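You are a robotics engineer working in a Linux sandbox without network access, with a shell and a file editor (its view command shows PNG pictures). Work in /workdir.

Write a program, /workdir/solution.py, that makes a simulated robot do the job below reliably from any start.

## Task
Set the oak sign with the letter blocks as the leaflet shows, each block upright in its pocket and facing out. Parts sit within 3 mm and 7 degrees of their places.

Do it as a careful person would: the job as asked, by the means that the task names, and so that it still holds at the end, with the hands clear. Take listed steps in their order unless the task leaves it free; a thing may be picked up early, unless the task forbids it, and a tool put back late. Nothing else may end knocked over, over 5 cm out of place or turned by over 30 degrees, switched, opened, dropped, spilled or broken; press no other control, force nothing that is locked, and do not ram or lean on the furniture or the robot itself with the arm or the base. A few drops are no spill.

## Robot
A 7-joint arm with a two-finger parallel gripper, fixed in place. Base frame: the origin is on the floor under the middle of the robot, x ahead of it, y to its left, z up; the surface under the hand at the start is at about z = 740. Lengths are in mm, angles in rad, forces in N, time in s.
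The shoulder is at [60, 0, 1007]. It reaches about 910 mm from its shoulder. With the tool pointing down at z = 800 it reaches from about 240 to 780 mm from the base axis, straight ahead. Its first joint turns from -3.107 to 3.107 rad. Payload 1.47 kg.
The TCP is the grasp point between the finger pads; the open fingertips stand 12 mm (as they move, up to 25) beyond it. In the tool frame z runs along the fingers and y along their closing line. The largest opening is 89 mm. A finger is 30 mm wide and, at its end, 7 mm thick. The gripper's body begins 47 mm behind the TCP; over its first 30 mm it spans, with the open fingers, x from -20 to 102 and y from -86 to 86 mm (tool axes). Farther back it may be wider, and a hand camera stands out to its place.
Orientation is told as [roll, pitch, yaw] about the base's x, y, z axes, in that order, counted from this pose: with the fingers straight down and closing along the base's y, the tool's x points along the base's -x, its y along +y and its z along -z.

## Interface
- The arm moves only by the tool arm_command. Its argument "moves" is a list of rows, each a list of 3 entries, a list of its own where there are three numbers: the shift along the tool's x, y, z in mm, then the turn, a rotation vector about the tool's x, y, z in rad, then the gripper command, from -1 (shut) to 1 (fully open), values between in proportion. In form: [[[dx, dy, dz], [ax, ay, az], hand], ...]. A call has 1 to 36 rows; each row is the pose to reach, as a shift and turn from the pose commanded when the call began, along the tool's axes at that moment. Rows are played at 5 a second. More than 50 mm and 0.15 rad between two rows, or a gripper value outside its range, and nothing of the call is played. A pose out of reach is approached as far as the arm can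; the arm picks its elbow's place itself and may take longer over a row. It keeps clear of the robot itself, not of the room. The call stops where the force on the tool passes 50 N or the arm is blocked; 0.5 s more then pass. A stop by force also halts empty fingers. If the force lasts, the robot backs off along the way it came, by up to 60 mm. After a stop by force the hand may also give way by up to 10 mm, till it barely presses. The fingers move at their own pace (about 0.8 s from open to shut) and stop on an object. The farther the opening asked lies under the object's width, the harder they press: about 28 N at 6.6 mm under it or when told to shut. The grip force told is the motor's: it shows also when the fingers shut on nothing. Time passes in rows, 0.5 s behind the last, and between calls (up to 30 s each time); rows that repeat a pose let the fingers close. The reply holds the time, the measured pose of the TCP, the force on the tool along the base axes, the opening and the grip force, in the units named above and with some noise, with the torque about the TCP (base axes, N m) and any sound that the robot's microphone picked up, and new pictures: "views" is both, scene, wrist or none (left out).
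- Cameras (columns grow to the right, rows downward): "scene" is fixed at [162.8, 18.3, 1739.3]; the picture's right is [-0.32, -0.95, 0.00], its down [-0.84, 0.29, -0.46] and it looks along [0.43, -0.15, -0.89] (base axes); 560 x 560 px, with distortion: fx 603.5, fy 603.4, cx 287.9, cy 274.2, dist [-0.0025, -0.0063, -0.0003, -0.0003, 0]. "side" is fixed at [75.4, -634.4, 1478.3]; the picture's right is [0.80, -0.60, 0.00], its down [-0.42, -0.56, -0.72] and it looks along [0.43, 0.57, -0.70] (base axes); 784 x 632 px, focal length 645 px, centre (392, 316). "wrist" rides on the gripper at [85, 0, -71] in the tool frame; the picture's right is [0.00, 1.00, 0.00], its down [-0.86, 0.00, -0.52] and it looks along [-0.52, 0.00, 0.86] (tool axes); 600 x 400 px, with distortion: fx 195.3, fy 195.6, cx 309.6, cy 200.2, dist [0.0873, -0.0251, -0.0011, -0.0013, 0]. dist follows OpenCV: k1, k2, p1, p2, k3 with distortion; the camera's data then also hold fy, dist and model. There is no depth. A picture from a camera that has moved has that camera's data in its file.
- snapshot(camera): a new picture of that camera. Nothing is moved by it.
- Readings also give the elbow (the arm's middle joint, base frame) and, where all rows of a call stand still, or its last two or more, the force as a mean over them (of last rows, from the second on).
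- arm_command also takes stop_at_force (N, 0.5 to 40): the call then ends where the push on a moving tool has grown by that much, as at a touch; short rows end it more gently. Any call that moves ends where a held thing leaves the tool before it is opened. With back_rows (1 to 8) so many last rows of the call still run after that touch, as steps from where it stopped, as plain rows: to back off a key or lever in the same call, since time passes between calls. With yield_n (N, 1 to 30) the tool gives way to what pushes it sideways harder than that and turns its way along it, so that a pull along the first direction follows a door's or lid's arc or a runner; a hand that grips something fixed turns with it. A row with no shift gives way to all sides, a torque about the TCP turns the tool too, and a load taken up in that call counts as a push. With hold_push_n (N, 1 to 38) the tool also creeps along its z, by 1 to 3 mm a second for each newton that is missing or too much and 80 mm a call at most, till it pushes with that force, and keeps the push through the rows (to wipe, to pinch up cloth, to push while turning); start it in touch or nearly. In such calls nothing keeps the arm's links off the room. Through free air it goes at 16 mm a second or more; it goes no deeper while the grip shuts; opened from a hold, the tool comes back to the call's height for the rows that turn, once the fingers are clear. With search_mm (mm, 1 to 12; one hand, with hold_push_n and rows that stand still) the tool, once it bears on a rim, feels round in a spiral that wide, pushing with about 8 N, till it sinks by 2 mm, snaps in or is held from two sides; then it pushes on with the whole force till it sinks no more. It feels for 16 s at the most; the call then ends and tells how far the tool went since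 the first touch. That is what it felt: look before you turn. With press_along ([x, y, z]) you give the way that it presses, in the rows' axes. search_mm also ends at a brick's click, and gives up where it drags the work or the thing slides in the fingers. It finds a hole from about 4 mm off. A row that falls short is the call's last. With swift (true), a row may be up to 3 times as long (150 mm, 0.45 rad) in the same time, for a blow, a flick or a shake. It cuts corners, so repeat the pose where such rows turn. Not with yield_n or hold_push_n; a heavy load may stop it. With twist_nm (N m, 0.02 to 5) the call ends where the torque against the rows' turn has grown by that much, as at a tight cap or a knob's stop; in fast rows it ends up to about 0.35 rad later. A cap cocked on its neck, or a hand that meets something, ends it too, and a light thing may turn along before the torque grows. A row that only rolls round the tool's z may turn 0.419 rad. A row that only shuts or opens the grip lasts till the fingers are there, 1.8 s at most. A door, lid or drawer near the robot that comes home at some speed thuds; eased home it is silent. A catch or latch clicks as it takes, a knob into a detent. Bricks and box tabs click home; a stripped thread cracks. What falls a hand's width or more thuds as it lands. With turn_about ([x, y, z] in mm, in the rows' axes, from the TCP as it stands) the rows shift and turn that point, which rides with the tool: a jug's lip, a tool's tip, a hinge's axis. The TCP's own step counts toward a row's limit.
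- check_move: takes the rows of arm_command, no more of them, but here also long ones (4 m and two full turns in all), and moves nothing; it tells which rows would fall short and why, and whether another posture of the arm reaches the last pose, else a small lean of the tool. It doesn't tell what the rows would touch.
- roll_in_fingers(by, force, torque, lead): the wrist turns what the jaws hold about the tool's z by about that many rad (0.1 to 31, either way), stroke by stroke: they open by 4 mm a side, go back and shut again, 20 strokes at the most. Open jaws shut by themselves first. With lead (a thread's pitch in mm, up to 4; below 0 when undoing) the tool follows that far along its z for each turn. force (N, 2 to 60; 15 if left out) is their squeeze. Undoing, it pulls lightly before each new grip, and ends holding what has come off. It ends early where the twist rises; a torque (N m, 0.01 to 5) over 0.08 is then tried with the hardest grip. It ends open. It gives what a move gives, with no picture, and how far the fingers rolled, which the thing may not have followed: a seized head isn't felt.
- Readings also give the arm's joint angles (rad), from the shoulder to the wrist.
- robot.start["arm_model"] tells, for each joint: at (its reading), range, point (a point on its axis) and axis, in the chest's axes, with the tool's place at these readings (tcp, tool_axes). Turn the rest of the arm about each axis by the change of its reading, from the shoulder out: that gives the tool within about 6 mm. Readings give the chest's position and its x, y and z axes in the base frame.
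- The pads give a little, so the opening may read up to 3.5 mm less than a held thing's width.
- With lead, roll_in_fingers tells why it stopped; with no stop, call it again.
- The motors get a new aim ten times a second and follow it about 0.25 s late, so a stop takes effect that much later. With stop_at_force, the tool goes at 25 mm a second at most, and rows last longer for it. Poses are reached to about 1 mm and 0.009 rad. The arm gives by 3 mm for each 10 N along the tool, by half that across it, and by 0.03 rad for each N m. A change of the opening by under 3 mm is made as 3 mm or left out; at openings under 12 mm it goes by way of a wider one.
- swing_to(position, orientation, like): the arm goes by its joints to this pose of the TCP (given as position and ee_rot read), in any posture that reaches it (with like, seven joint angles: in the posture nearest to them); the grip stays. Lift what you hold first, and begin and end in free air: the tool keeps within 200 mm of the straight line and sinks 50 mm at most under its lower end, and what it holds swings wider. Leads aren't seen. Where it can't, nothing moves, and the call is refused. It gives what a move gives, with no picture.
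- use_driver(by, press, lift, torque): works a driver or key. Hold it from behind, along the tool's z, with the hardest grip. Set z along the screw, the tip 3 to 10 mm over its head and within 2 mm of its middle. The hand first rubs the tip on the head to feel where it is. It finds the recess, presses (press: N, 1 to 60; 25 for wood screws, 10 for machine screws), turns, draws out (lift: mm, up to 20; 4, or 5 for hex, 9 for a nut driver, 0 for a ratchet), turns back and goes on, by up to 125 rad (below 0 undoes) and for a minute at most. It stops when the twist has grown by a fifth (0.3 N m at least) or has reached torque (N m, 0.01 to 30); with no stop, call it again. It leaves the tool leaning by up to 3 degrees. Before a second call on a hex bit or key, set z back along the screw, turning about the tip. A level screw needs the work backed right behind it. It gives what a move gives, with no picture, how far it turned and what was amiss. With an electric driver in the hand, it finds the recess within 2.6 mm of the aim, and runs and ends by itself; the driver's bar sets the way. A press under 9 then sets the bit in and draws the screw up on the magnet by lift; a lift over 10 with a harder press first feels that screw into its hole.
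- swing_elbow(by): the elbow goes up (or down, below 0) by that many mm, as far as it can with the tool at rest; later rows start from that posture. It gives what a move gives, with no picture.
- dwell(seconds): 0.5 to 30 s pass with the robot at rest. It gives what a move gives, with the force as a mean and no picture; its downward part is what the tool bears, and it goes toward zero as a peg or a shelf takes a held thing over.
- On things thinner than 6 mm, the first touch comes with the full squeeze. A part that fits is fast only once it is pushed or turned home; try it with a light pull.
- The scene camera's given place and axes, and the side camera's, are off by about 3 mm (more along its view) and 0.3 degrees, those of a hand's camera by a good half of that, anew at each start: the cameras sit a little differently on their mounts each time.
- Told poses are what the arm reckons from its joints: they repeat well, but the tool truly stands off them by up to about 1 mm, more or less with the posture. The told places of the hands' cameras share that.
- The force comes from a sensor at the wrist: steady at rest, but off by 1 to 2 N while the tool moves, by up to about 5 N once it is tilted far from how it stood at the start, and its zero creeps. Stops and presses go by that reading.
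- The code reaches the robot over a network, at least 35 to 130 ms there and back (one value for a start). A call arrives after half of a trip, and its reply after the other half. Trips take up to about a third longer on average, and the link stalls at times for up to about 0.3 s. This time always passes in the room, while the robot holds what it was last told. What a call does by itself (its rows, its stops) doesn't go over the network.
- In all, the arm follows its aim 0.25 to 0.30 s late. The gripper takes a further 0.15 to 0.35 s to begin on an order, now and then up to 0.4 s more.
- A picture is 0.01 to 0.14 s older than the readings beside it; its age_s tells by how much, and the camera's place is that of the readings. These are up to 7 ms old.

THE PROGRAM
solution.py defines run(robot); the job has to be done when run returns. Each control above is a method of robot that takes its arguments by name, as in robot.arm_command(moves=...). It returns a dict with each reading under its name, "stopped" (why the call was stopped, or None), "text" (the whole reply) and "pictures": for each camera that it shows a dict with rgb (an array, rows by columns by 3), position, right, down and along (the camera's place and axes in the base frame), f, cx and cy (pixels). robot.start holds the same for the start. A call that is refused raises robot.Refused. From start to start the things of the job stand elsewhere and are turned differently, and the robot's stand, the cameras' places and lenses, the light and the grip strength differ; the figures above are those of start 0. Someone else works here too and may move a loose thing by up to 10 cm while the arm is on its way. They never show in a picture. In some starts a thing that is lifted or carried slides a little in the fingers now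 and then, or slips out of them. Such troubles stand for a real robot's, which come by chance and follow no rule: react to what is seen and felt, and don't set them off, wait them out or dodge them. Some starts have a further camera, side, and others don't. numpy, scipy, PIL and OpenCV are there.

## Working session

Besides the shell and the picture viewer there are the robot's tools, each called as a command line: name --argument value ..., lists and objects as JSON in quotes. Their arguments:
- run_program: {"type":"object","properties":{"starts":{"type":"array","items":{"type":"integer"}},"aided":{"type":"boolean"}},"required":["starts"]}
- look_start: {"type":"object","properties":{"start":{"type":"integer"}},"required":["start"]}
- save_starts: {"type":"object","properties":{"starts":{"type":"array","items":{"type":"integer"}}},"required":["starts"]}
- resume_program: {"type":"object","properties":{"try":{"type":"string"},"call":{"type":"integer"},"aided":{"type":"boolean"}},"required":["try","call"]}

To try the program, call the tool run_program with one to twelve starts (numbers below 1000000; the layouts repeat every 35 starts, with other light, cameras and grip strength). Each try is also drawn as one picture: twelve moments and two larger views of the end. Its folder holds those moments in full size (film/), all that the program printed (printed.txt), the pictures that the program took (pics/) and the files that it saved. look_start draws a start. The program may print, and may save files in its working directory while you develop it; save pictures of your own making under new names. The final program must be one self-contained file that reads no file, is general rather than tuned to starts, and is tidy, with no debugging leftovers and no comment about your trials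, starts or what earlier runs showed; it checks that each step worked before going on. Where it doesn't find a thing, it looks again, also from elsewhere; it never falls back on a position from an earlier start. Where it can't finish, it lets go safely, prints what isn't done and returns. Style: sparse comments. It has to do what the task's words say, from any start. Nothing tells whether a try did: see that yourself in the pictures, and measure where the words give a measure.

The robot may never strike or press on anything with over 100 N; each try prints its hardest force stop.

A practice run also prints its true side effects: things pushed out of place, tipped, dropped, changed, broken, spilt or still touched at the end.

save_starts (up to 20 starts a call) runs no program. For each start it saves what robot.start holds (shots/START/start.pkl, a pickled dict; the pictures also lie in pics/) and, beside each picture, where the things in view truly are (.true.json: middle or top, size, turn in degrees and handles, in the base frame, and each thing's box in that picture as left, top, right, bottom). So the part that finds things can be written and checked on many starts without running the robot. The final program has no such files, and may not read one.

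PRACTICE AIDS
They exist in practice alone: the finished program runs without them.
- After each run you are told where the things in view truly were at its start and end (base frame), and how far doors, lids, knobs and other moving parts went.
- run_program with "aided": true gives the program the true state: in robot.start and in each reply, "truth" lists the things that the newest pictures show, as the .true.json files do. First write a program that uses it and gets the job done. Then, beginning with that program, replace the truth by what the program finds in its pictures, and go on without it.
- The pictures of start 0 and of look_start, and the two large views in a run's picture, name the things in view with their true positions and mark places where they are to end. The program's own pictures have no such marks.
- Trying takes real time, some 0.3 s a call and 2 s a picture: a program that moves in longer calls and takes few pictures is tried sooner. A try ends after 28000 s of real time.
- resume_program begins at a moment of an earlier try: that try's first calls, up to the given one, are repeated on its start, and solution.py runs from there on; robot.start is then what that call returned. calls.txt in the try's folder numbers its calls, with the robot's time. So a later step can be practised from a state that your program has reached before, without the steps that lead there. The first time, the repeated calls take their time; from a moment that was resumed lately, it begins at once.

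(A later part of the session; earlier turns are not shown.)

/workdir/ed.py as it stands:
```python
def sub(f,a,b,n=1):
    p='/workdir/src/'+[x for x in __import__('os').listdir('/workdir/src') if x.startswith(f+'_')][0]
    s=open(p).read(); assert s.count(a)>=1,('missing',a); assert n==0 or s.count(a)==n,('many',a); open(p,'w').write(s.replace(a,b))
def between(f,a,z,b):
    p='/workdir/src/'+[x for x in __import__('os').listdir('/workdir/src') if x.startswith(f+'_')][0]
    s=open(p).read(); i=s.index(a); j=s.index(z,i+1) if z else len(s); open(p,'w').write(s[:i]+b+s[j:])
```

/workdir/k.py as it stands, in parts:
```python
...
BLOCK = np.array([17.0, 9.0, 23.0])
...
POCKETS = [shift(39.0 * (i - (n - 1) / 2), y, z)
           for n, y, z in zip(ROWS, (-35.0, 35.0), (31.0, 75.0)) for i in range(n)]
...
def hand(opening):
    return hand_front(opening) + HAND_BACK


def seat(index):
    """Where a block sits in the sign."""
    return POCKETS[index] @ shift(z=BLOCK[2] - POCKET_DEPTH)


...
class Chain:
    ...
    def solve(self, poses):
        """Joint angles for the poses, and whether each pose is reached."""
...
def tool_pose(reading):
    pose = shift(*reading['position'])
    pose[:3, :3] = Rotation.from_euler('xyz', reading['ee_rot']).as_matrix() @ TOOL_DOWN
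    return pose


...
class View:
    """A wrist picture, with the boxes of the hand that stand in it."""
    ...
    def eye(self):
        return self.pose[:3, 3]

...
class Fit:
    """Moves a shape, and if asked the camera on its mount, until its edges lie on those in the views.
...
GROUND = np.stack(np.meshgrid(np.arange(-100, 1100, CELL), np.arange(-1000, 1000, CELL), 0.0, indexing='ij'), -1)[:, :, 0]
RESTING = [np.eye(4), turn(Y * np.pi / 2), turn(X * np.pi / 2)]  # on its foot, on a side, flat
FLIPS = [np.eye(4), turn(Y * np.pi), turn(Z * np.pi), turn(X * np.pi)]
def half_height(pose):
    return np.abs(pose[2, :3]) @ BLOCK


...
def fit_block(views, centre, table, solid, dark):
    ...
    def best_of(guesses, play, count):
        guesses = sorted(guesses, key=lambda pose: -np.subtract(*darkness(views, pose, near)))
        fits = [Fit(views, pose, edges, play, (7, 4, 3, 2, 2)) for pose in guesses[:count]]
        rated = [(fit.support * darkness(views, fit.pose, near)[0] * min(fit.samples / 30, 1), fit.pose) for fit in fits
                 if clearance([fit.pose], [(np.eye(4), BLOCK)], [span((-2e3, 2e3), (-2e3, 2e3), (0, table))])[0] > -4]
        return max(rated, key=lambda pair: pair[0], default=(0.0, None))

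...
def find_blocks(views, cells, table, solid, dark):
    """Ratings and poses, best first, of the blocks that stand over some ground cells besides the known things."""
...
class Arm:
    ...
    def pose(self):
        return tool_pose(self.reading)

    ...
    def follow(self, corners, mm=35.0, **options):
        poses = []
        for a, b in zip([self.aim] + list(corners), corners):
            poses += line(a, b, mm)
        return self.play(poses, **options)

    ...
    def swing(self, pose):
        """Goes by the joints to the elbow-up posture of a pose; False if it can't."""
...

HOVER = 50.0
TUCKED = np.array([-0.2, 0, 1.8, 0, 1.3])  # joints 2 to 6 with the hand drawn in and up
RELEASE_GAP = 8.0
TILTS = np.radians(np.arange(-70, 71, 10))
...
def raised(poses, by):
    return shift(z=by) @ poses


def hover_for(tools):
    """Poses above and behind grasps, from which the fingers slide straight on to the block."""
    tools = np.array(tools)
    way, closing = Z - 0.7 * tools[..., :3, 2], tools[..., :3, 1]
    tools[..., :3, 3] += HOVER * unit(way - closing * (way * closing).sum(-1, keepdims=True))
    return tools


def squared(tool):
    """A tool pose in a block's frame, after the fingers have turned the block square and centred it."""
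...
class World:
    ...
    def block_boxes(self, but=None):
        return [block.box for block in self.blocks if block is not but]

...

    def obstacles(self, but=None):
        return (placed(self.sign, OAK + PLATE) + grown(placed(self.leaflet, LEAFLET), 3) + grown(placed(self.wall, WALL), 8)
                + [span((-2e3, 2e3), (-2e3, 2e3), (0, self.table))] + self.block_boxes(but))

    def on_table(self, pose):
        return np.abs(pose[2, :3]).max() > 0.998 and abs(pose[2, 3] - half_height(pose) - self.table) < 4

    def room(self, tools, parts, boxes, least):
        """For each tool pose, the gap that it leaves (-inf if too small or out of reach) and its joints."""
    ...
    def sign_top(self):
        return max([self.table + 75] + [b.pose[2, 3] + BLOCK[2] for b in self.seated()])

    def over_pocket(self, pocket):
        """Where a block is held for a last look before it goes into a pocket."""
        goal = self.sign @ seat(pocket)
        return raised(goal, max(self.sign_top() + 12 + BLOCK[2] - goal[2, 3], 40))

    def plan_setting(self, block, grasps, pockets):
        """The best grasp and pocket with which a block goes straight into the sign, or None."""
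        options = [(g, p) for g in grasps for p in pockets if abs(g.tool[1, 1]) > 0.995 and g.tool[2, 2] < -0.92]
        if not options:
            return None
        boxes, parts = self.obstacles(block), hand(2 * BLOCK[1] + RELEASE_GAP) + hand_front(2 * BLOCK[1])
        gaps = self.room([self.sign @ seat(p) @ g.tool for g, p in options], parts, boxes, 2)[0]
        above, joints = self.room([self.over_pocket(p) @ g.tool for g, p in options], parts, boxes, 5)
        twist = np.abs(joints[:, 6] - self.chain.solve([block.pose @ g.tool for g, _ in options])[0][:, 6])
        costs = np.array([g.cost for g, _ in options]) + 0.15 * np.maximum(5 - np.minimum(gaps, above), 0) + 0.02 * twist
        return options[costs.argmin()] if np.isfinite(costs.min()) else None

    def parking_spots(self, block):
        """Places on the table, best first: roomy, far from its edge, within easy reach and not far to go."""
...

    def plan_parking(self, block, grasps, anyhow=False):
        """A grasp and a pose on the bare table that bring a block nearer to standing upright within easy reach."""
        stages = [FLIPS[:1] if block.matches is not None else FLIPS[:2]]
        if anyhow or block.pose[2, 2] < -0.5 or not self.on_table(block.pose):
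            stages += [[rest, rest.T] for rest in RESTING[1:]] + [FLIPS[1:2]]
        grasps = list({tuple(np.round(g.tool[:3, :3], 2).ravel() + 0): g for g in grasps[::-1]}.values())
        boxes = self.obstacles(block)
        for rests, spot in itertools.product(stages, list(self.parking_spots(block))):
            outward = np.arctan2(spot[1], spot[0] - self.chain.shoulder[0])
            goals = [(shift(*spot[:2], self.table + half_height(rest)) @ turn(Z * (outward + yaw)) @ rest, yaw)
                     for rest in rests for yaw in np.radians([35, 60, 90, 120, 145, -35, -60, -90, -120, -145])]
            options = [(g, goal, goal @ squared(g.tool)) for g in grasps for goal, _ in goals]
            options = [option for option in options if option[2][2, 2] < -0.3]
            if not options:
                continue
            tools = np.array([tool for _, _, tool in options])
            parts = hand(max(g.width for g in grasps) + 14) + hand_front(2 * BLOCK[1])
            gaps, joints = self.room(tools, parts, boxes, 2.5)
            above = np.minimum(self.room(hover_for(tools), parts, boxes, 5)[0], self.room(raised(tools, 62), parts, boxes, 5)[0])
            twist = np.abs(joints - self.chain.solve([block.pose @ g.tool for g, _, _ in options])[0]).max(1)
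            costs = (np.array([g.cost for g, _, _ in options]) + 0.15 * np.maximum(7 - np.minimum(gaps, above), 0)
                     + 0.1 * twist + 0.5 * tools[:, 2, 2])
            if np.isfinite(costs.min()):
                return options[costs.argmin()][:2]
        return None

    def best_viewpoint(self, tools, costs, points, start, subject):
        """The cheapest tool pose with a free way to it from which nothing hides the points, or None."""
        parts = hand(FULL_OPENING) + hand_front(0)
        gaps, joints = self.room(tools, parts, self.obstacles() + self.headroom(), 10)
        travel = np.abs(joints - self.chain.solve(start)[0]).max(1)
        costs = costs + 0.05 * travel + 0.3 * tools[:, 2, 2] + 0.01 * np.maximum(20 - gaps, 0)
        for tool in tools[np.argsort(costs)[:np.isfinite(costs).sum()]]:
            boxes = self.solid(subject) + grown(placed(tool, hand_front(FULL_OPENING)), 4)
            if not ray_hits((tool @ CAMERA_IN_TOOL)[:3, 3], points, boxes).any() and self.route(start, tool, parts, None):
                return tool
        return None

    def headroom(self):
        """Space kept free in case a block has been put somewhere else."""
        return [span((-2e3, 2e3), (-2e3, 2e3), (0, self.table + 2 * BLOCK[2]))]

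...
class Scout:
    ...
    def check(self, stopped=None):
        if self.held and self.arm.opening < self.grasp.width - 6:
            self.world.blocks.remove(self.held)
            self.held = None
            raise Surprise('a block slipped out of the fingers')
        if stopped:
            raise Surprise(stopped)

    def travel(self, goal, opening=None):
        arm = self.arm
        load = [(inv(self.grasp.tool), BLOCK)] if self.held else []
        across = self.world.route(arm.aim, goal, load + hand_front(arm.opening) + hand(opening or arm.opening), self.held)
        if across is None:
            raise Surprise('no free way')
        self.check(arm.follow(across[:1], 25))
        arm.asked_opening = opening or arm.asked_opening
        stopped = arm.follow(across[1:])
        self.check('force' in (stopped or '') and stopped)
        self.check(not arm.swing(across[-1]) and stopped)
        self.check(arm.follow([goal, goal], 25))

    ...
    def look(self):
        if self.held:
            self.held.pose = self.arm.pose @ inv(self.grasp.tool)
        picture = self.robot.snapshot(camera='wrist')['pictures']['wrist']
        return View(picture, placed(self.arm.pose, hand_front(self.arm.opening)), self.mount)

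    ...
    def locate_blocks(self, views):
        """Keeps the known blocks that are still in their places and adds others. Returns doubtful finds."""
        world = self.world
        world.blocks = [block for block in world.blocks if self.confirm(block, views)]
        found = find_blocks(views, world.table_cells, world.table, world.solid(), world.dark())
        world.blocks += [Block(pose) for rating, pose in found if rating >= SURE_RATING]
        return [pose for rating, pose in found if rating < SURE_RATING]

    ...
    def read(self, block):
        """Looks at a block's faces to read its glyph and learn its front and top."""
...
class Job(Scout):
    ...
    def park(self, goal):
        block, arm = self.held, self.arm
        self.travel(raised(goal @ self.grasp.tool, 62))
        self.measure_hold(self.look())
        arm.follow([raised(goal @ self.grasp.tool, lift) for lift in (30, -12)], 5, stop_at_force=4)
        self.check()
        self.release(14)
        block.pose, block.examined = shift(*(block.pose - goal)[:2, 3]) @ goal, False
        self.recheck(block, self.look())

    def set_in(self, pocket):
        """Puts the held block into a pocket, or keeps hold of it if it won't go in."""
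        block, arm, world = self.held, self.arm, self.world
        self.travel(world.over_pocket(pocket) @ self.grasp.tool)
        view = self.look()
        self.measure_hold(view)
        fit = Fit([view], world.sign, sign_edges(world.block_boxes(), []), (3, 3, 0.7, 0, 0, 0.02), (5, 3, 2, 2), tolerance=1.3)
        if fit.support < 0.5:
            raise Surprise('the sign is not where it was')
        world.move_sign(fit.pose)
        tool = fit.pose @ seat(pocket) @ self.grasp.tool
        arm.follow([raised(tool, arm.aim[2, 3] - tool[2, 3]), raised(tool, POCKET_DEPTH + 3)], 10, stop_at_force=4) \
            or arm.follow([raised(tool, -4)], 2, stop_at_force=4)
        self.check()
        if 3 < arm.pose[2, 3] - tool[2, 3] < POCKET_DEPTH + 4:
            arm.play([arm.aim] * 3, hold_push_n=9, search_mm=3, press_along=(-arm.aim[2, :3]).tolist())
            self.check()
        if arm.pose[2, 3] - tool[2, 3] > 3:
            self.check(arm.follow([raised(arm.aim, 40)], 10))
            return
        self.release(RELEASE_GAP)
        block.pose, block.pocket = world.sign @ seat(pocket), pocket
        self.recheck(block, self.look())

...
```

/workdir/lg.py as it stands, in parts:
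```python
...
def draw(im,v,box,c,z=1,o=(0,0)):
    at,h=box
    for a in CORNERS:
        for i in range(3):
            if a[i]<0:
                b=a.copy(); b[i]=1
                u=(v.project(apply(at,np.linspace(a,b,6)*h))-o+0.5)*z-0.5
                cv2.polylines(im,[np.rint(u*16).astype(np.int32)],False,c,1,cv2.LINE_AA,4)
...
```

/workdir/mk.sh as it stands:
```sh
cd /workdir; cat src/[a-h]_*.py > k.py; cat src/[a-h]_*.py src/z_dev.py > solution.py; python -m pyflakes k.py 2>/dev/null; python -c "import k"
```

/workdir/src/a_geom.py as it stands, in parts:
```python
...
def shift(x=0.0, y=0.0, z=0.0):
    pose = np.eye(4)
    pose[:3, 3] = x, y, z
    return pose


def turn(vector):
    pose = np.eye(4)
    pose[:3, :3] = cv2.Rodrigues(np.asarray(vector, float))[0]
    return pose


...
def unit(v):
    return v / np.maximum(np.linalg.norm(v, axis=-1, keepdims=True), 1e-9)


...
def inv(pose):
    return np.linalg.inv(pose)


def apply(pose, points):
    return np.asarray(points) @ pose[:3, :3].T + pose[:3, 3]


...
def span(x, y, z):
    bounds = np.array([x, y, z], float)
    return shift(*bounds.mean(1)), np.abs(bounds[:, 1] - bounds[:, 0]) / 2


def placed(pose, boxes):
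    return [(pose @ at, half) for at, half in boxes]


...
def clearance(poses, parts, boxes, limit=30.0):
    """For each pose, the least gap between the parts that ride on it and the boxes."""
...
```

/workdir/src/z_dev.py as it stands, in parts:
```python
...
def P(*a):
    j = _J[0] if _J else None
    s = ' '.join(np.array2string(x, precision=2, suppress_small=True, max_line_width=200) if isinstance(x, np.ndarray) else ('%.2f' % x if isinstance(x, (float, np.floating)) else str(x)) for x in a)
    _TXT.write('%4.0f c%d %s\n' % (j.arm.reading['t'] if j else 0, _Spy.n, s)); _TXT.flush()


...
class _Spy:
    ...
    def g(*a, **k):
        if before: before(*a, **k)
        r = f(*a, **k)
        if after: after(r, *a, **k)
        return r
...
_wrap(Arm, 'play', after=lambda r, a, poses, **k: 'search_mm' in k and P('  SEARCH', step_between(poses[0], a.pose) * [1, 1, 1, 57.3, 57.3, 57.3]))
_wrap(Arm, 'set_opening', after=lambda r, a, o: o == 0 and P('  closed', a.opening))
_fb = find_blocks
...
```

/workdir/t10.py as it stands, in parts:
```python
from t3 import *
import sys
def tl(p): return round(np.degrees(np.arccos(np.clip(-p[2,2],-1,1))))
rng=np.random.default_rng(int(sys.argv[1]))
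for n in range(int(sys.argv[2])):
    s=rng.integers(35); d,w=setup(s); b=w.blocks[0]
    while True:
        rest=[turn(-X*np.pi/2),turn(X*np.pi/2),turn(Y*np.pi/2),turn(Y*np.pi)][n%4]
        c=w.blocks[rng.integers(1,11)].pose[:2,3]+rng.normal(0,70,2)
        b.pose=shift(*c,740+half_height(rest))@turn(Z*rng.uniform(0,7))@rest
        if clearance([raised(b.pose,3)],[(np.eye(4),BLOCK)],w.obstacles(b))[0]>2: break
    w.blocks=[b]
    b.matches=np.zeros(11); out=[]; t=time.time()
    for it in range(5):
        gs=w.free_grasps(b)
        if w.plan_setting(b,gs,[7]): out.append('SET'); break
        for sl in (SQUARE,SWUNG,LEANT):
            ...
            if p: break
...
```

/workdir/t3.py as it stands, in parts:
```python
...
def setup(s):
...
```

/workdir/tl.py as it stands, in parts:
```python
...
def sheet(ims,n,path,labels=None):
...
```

```bash
cd /workdir && python - <<'EOF'
from ed import *
between('g','    def plan_parking','    def best_viewpoint','''    def plan_parking(self, block, grasps, anyhow=False):
        """A grasp and a pose on the bare table that bring a block nearer to standing upright within easy reach."""
        stages = [FLIPS[:1] if block.matches is not None else FLIPS[:2]]
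        if anyhow or block.pose[2, 2] < 0.5 or not self.on_table(block.pose):
            stages += [[rest, rest.T] for rest in RESTING[1:]] + [FLIPS[1:2]]
        boxes, spots = self.obstacles(block), list(self.parking_spots(block))
        for rests in stages:
            ways = {}
            for grasp, rest in itertools.product(grasps, rests):
                rest = raised(rest, self.table + half_height(rest))
                tool = rest @ squared(grasp.tool)
                key = tuple(np.round(np.r_[grasp.tool[:3, :3], rest[:3, :3]], 2).ravel() + 0)
                if len(ways) < 24 and key not in ways and tool[2, 2] < -0.3 \\
                        and clearance([tool], hand(grasp.width), [self.table_box()])[0] > 2.5:
                    ways[key] = grasp, rest, tool
            for spot in spots if ways else ():
                outward = np.arctan2(spot[1], spot[0] - self.chain.shoulder[0])
                places = [shift(*spot[:2]) @ turn(Z * (outward + yaw)) for yaw in np.arange(16) * np.pi / 8]
                held, goals, tools = zip(*[(g, at @ rest, at @ tool) for g, rest, tool in ways.values() for at in places])
                goals, tools = np.array(goals), np.array(tools)
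                parts = hand(max(g.width for g in held) + 14)
                gaps, joints = self.room(tools, parts, boxes, 2.5)
                for above in (hover_for(tools), raised(tools, CARRY)):
                    gaps = np.minimum(gaps, self.room(above, parts, boxes, 5)[0])
                travel = np.abs(joints - self.chain.solve([block.pose @ g.tool for g in held])[0]).max(1)
                facing = np.abs(goals[:, :3, 1] @ turn(Z * outward)[:3, 0])
                costs = (np.array([g.cost for g in held]) + 0.15 * np.maximum(7 - gaps, 0)
                         + 0.1 * travel + 0.5 * tools[:, 2, 2] + 0.15 * facing)
                if np.isfinite(costs.min()):
                    return held[costs.argmin()], goals[costs.argmin()]
        return None

''')
sub('g','HOVER = 50.0\n','HOVER = 50.0\nCARRY = 62.0\n')
sub('g','[span((-2e3, 2e3), (-2e3, 2e3), (0, self.table))] + self.block_boxes(but))','[self.table_box()] + self.block_boxes(but))')
sub('g','    def obstacles(','''    def table_box(self, extra=0.0):
        return span((-2e3, 2e3), (-2e3, 2e3), (0, self.table + extra))

    def obstacles(''')
sub('g','return [span((-2e3, 2e3), (-2e3, 2e3), (0, self.table + 2 * BLOCK[2]))]','return [self.table_box(2 * BLOCK[2])]')
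EOF
sh mk.sh; export OMP_NUM_THREADS=1; (python t10.py 1 16 >/tmp/a.txt & python t10.py 2 16 > /tmp/b.txt; wait); cat /tmp/a.txt /tmp/b.txt
```

```text
16 0 r645 ['w34/48 30>60 c2.5 z1', 'w18/32 0>0 c0.3 z1', 'w18/32 0>0 c0.3 z1', 'w18/32 0>0 c0.3 z1', 'w18/32 0>0 c0.3 z1'] 5s
8 1 r472 ['w34/48 30>60 c2.5 z1', 'SET'] 1s
22 2 r818 ['SET'] 1s
11 3 r750 ['w34/48 10>10 c1.1 z-1', 'w18/32 60>30 c1.5 z0', 'w18/32 20>70 c1.2 z1', 'SET'] 4s
4 0 r775 ['w46/60 60>30 c3.1 z0', 'w18/32 30>60 c1.0 z1', 'SET'] 2s
26 1 r234 ['w34/48 30>60 c2.5 z1', 'SET'] 1s
33 2 r579 ['w18/32 30>60 c1.0 z1', 'SET'] 2s
5 3 r700 ['w18/32 40>50 c1.6 z0', 'w18/32 30>60 c1.0 z1', 'SET'] 3s
27 0 r457 ['w34/48 30>60 c2.5 z1', 'SET'] 1s
18 1 r505 ['w34/48 20>70 c2.4 z1', 'SET'] 1s
29 2 r504 ['SET'] 1s
30 3 r436 ['w18/32 30>60 c1.4 z0', 'w18/32 20>70 c1.2 z1', 'SET'] 2s
29 0 r522 ['w34/48 20>70 c2.4 z1', 'w18/32 0>0 c0.3 z1', 'w18/32 0>0 c0.3 z1', 'w18/32 0>0 c0.3 z1', 'w18/32 0>0 c0.3 z1'] 4s
24 1 r684 ['w46/60 30>60 c2.5 z0', 'w18/32 20>70 c1.2 z1', 'SET'] 3s
1 2 r495 ['SET'] 1s
31 3 r584 ['w18/32 40>50 c1.6 z0', 'w18/32 30>60 c1.0 z1', 'SET'] 3s
29 0 r575 ['w34/48 20>70 c2.4 z1', 'w18/32 0>0 c0.3 z1', 'w18/32 0>0 c0.3 z1', 'w18/32 0>0 c0.3 z1', 'w18/32 0>0 c0.3 z1'] 4s
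11 1 r538 ['w34/48 20>70 c2.4 z1', 'w18/32 0>0 c0.3 z1', 'w18/32 0>0 c0.3 z1', 'w18/32 0>0 c0.3 z1', 'w18/32 0>0 c0.3 z1'] 4s
19 2 r483 ['SET'] 1s
26 3 r632 ['w18/32 40>50 c1.6 z0', 'w18/32 20>70 c1.2 z1', 'SET'] 3s
32 0 r355 ['w46/60 30>60 c2.5 z0', 'w18/32 0>0 c0.3 z0', 'w18/32 0>0 c0.3 z0', 'w18/32 0>0 c0.3 z0', 'w18/32 0>0 c0.3 z0'] 8s
11 1 r584 ['w34/48 30>60 c2.5 z1', 'w18/32 0>0 c0.3 z1', 'w18/32 0>0 c0.3 z1', 'w18/32 0>0 c0.3 z1', 'w18/32 0>0 c0.3 z1'] 5s
15 2 r708 ['w18/32 0>0 c0.3 z0', 'w18/32 30>60 c1.0 z1', 'SET'] 4s
15 3 r717 ['w18/32 40>50 c1.6 z0', 'w18/32 20>70 c1.2 z1', 'SET'] 3s
7 0 r437 ['w34/48 20>70 c2.4 z1', 'w18/32 0>0 c0.3 z1', 'w18/32 0>0 c0.3 z1', 'w18/32 0>0 c0.3 z1', 'w18/32 0>0 c0.3 z1'] 4s
15 1 r690 ['w34/48 20>70 c2.4 z1', 'SET'] 1s
1 2 r153 ['w46/60 40>40 c1.9 z0', 'w18/32 0>0 c0.3 z0', 'w18/32 0>0 c0.3 z0', 'w18/32 0>0 c0.3 z0', 'w18/32 0>0 c0.3 z0'] 8s
20 3 r691 ['w18/32 50>40 c2.5 z0', 'w18/32 20>70 c1.2 z1', 'SET'] 2s
24 0 r598 ['w34/48 20>70 c2.4 z1', 'SET'] 1s
12 1 r703 ['w34/48 40>50 c2.7 z1', 'SET'] 1s
5 2 r679 ['w18/32 0>0 c0.3 z0', 'w18/32 30>60 c1.0 z1', 'SET'] 4s
9 3 r555 ['w18/32 60>30 c1.5 z0', 'w18/32 0>0 c0.3 z0', 'w18/32 60>30 c1.9 z1', 'SET'] 5s
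```

```bash
cd /workdir && python - <<'EOF'
from ed import *
sub('g','''                facing = np.abs(goals[:, :3, 1] @ turn(Z * outward)[:3, 0])
''','''                edge_on = np.abs(goals[:, :3, 1] @ turn(Z * outward)[:3, 1]) > 0.85  # the wrist could take it one way only
''')
sub('g','0.5 * tools[:, 2, 2] + 0.15 * facing)','1.5 * (1 + tools[:, 2, 2]) ** 2 + edge_on)')
EOF
sh mk.sh; export OMP_NUM_THREADS=1; (python t10.py 1 24 >/tmp/a.txt & python t10.py 2 24 > /tmp/b.txt; wait); cat /tmp/a.txt /tmp/b.txt | grep -v SET; cat /tmp/a.txt | head -8
cat > t4.py <<'EOF'
from t3 import *
from lg import draw
from tl import sheet
ims=[]
for s,c in ((1,'side'),(8,'side'),(16,'side'),(11,'scene'),(14,'side'),(33,'side'),(17,'side'),(20,'side'),(27,'side')):
    d,w=setup(s)
    if c not in d['pictures'] or len(ims)==4: continue
    p=d['pictures'][c]; v=View(p,[],np.eye(4)); im=p['rgb'].copy()
    for j,bs in w.chain.links.items():
        for b in bs: draw(im,v,b,(255,0,0) if j==4 else (0,0,255))
    for b in placed(tool_pose(d),hand(89)): draw(im,v,b,(0,200,0))
    ims.append(im)
sheet(ims,2,'v/a.png')
EOF
python t4.py
```

```text
30 3 r436 ['w18/32 30>60 c1.4 z0', 'w18/32 0>0 c0.3 z0', 'w18/32 0>0 c0.3 z0', 'w18/32 0>0 c0.3 z0', 'w18/32 0>0 c0.3 z0'] 9s
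9 3 r555 ['w18/32 60>30 c1.5 z0', 'w18/32 0>0 c0.3 z0', 'w18/32 0>0 c0.3 z0', 'w18/32 0>0 c0.3 z0', 'w18/32 0>0 c0.3 z0'] 9s
16 0 r645 ['w34/48 30>60 c2.5 z1', 'SET'] 1s
8 1 r472 ['w34/48 30>60 c2.5 z1', 'SET'] 1s
22 2 r818 ['SET'] 1s
11 3 r750 ['w34/48 20>20 c1.1 z-1', 'w18/32 60>30 c1.5 z0', 'w18/32 30>60 c1.0 z1', 'SET'] 4s
4 0 r775 ['w46/60 60>30 c3.1 z0', 'w18/32 30>60 c1.0 z1', 'SET'] 3s
26 1 r234 ['w34/48 30>60 c2.5 z1', 'SET'] 1s
33 2 r579 ['w18/32 30>60 c1.0 z1', 'SET'] 2s
5 3 r700 ['w18/32 60>30 c1.5 z0', 'w18/32 60>30 c1.6 z1', 'SET'] 3s
```

View /workdir/v/a.png

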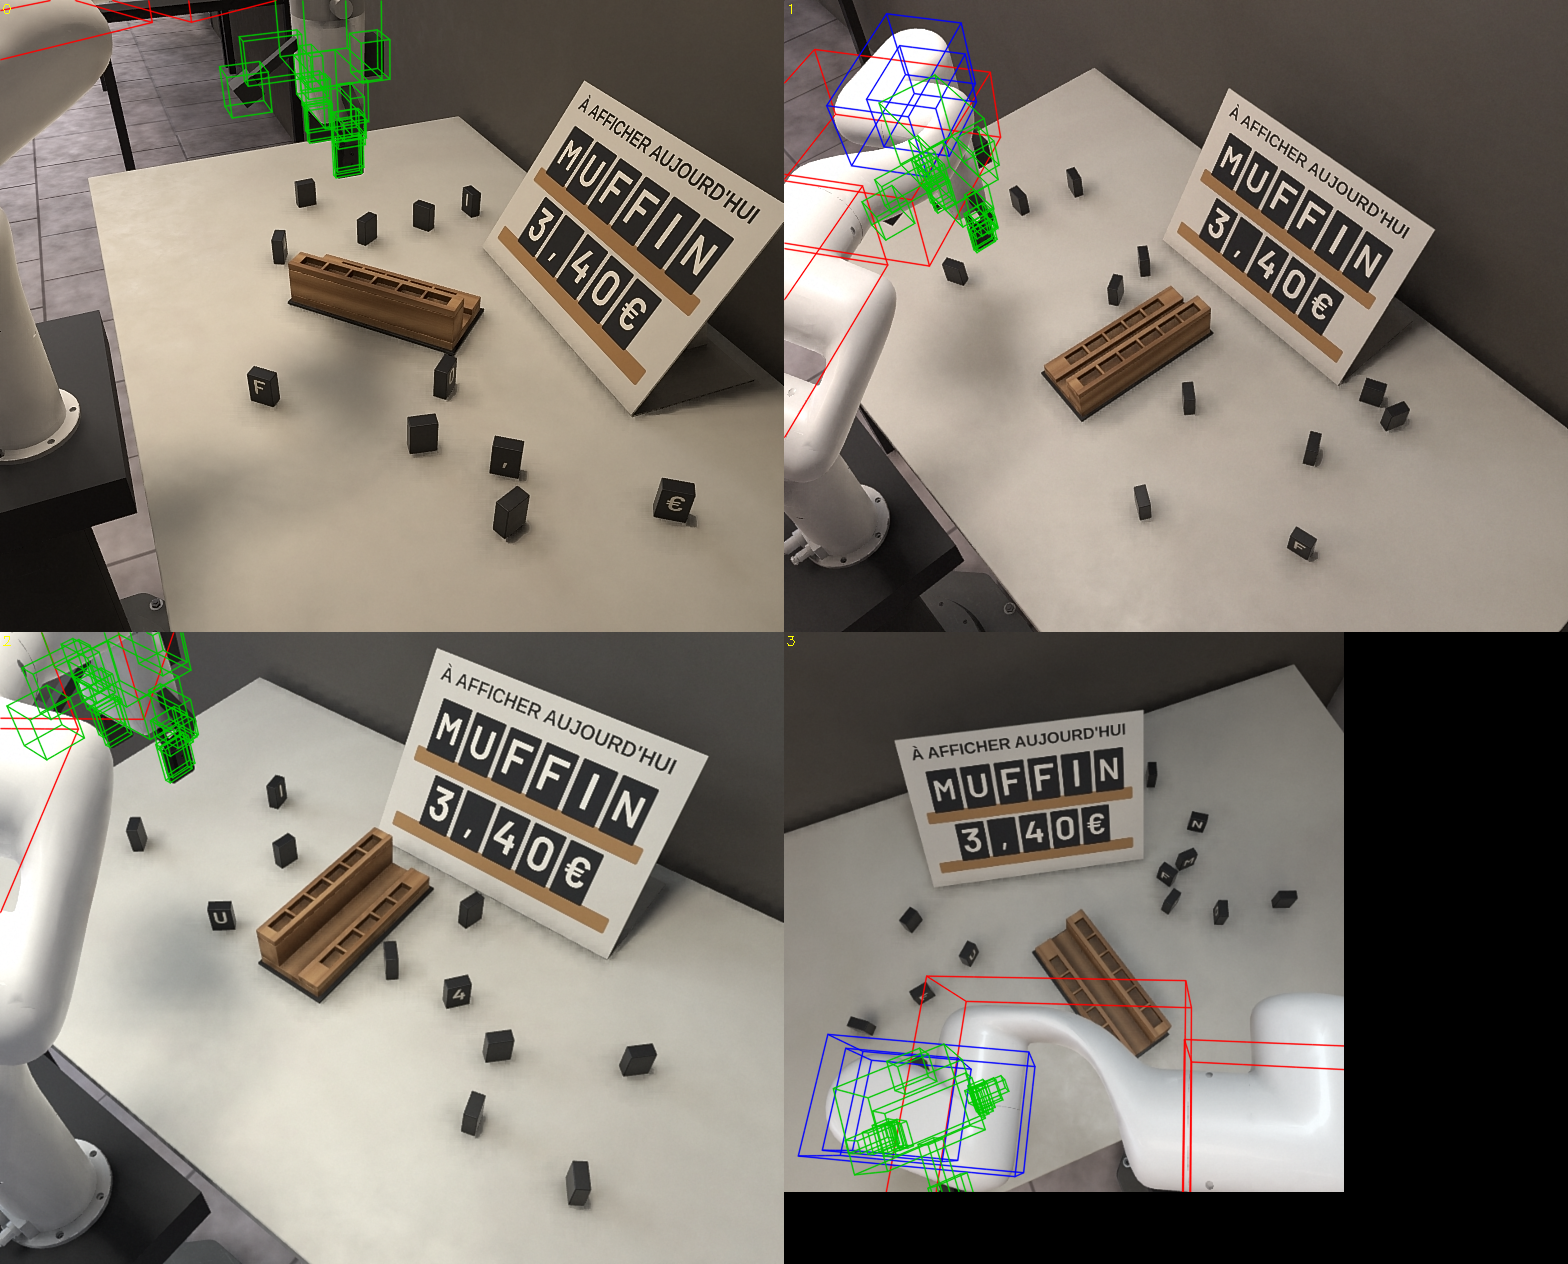

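```bash
cd /workdir && python - <<'EOF'
from ed import *
sub('g','''                edge_on = np.abs(goals[:, :3, 1] @ turn(Z * outward)[:3, 1]) > 0.85  # the wrist could take it one way only
''','''                from_robot = turn(-Z * outward) @ goals
                awkward = (np.abs(from_robot[:, 1, 1]) > 0.85) + 0.6 * from_robot[:, 0, 2]  # edge on, or top away
''')
sub('g','** 2 + edge_on)','** 2 + awkward)')
between('g','    def over_pocket','    def plan_setting','''    def over_pocket(self, pocket):
        goal = self.sign @ seat(pocket)
        return raised(goal, self.sign_top() + 16 + BLOCK[2] - goal[2, 3])

    def beside_pocket(self, pocket, block, grasp):
        """A tool pose that shows the pocket, and the held block against a light ground."""
        tool = self.over_pocket(pocket) @ grasp.tool
        out, back = self.sign[:3, 1] * np.sign(POCKETS[pocket][1, 3]), -unit(tool[:3, 0] * [1, 1, 0])
        tools = [shift(*a * out + b * back) @ tool for a in (42, -35, 0) for b in (35, 0)]
        gaps = self.room(tools, hand(grasp.width) + [(inv(grasp.tool), BLOCK)], self.obstacles(block), 10)[0]
        return tools[np.argmax(gaps > 0)] if gaps.max() > 0 else tool

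''')
sub('h','self.travel(world.over_pocket(pocket) @ self.grasp.tool)','self.travel(world.beside_pocket(pocket, block, self.grasp))')
sub('h','(3, 3, 0.7, 0, 0, 0.02), (5, 3, 2, 2)','(2, 2, 0.7, 0, 0, 0.01), (5, 3, 2, 2)')
sub('h','grasp.tool, 62)','grasp.tool, CARRY)')
sub('h',"if self.held and self.arm.opening < self.grasp.width - 6:","if self.held and (self.arm.opening < self.grasp.width - 6 or 'left the tool' in (stopped or '')):")
sub('h','''        stopped = arm.follow(across[1:])
        self.check('force' in (stopped or '') and stopped)
        self.check(not arm.swing(across[-1]) and stopped)
''','''        self.check(arm.follow(across[1:]))
        arm.swing(across[-1])
        self.check(arm.reading['stopped'])
''')
sub('h','find_blocks(views, world.table_cells, world.table','find_blocks(views, world.reachable_cells(), world.table')
sub('g','    def on_table(','''    def reachable_cells(self):
        return (self.table_cells & (np.linalg.norm((GROUND - self.chain.shoulder)[..., :2], axis=-1) < 950)
                & (apply(inv(self.wall), GROUND)[..., 1] < -10))

    def on_table(''')
sub('e','Fit(views, pose, edges, play, (7, 4, 3, 2, 2)) for','Fit(views, pose, edges, play, (7, 4, 3, 2, 2), tolerance=1.3) for')
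sub('e','fit.samples / 30','fit.samples / 80')
sub('z',"o == 0 and P('  closed', a.opening))","o == 0 and (P('  closed', a.opening), _J[0].look()))")
EOF
sh mk.sh; cat > chk.py <<'EOF'
import sys,glob,re
n=int(sys.argv[1])
for d in sorted(glob.glob('/workdir/runs/%03d_start*'%n),key=lambda d:int(d.split('start')[1].split('_')[0])):
    t=re.sub(' +',' ',open(d+'/log.txt').read()); open(d+'/log.txt','w').write(t); L=t.split('\n')
    c=lambda w:sum(w in l for l in L)
    print('==',d.split('_',1)[1],'pick',c('PICK'),'park',c('PARK'),'search',c('SEARCH'),'notin',c('set done False'),[l for l in L if 'END' in l])
    for l in L:
        if re.search('SURPRISE|REFUSED|Error|heard|short',l) or ('found' in l and '(' in l): print('   ',l[:200])
EOF
```

```text
(no output)
```

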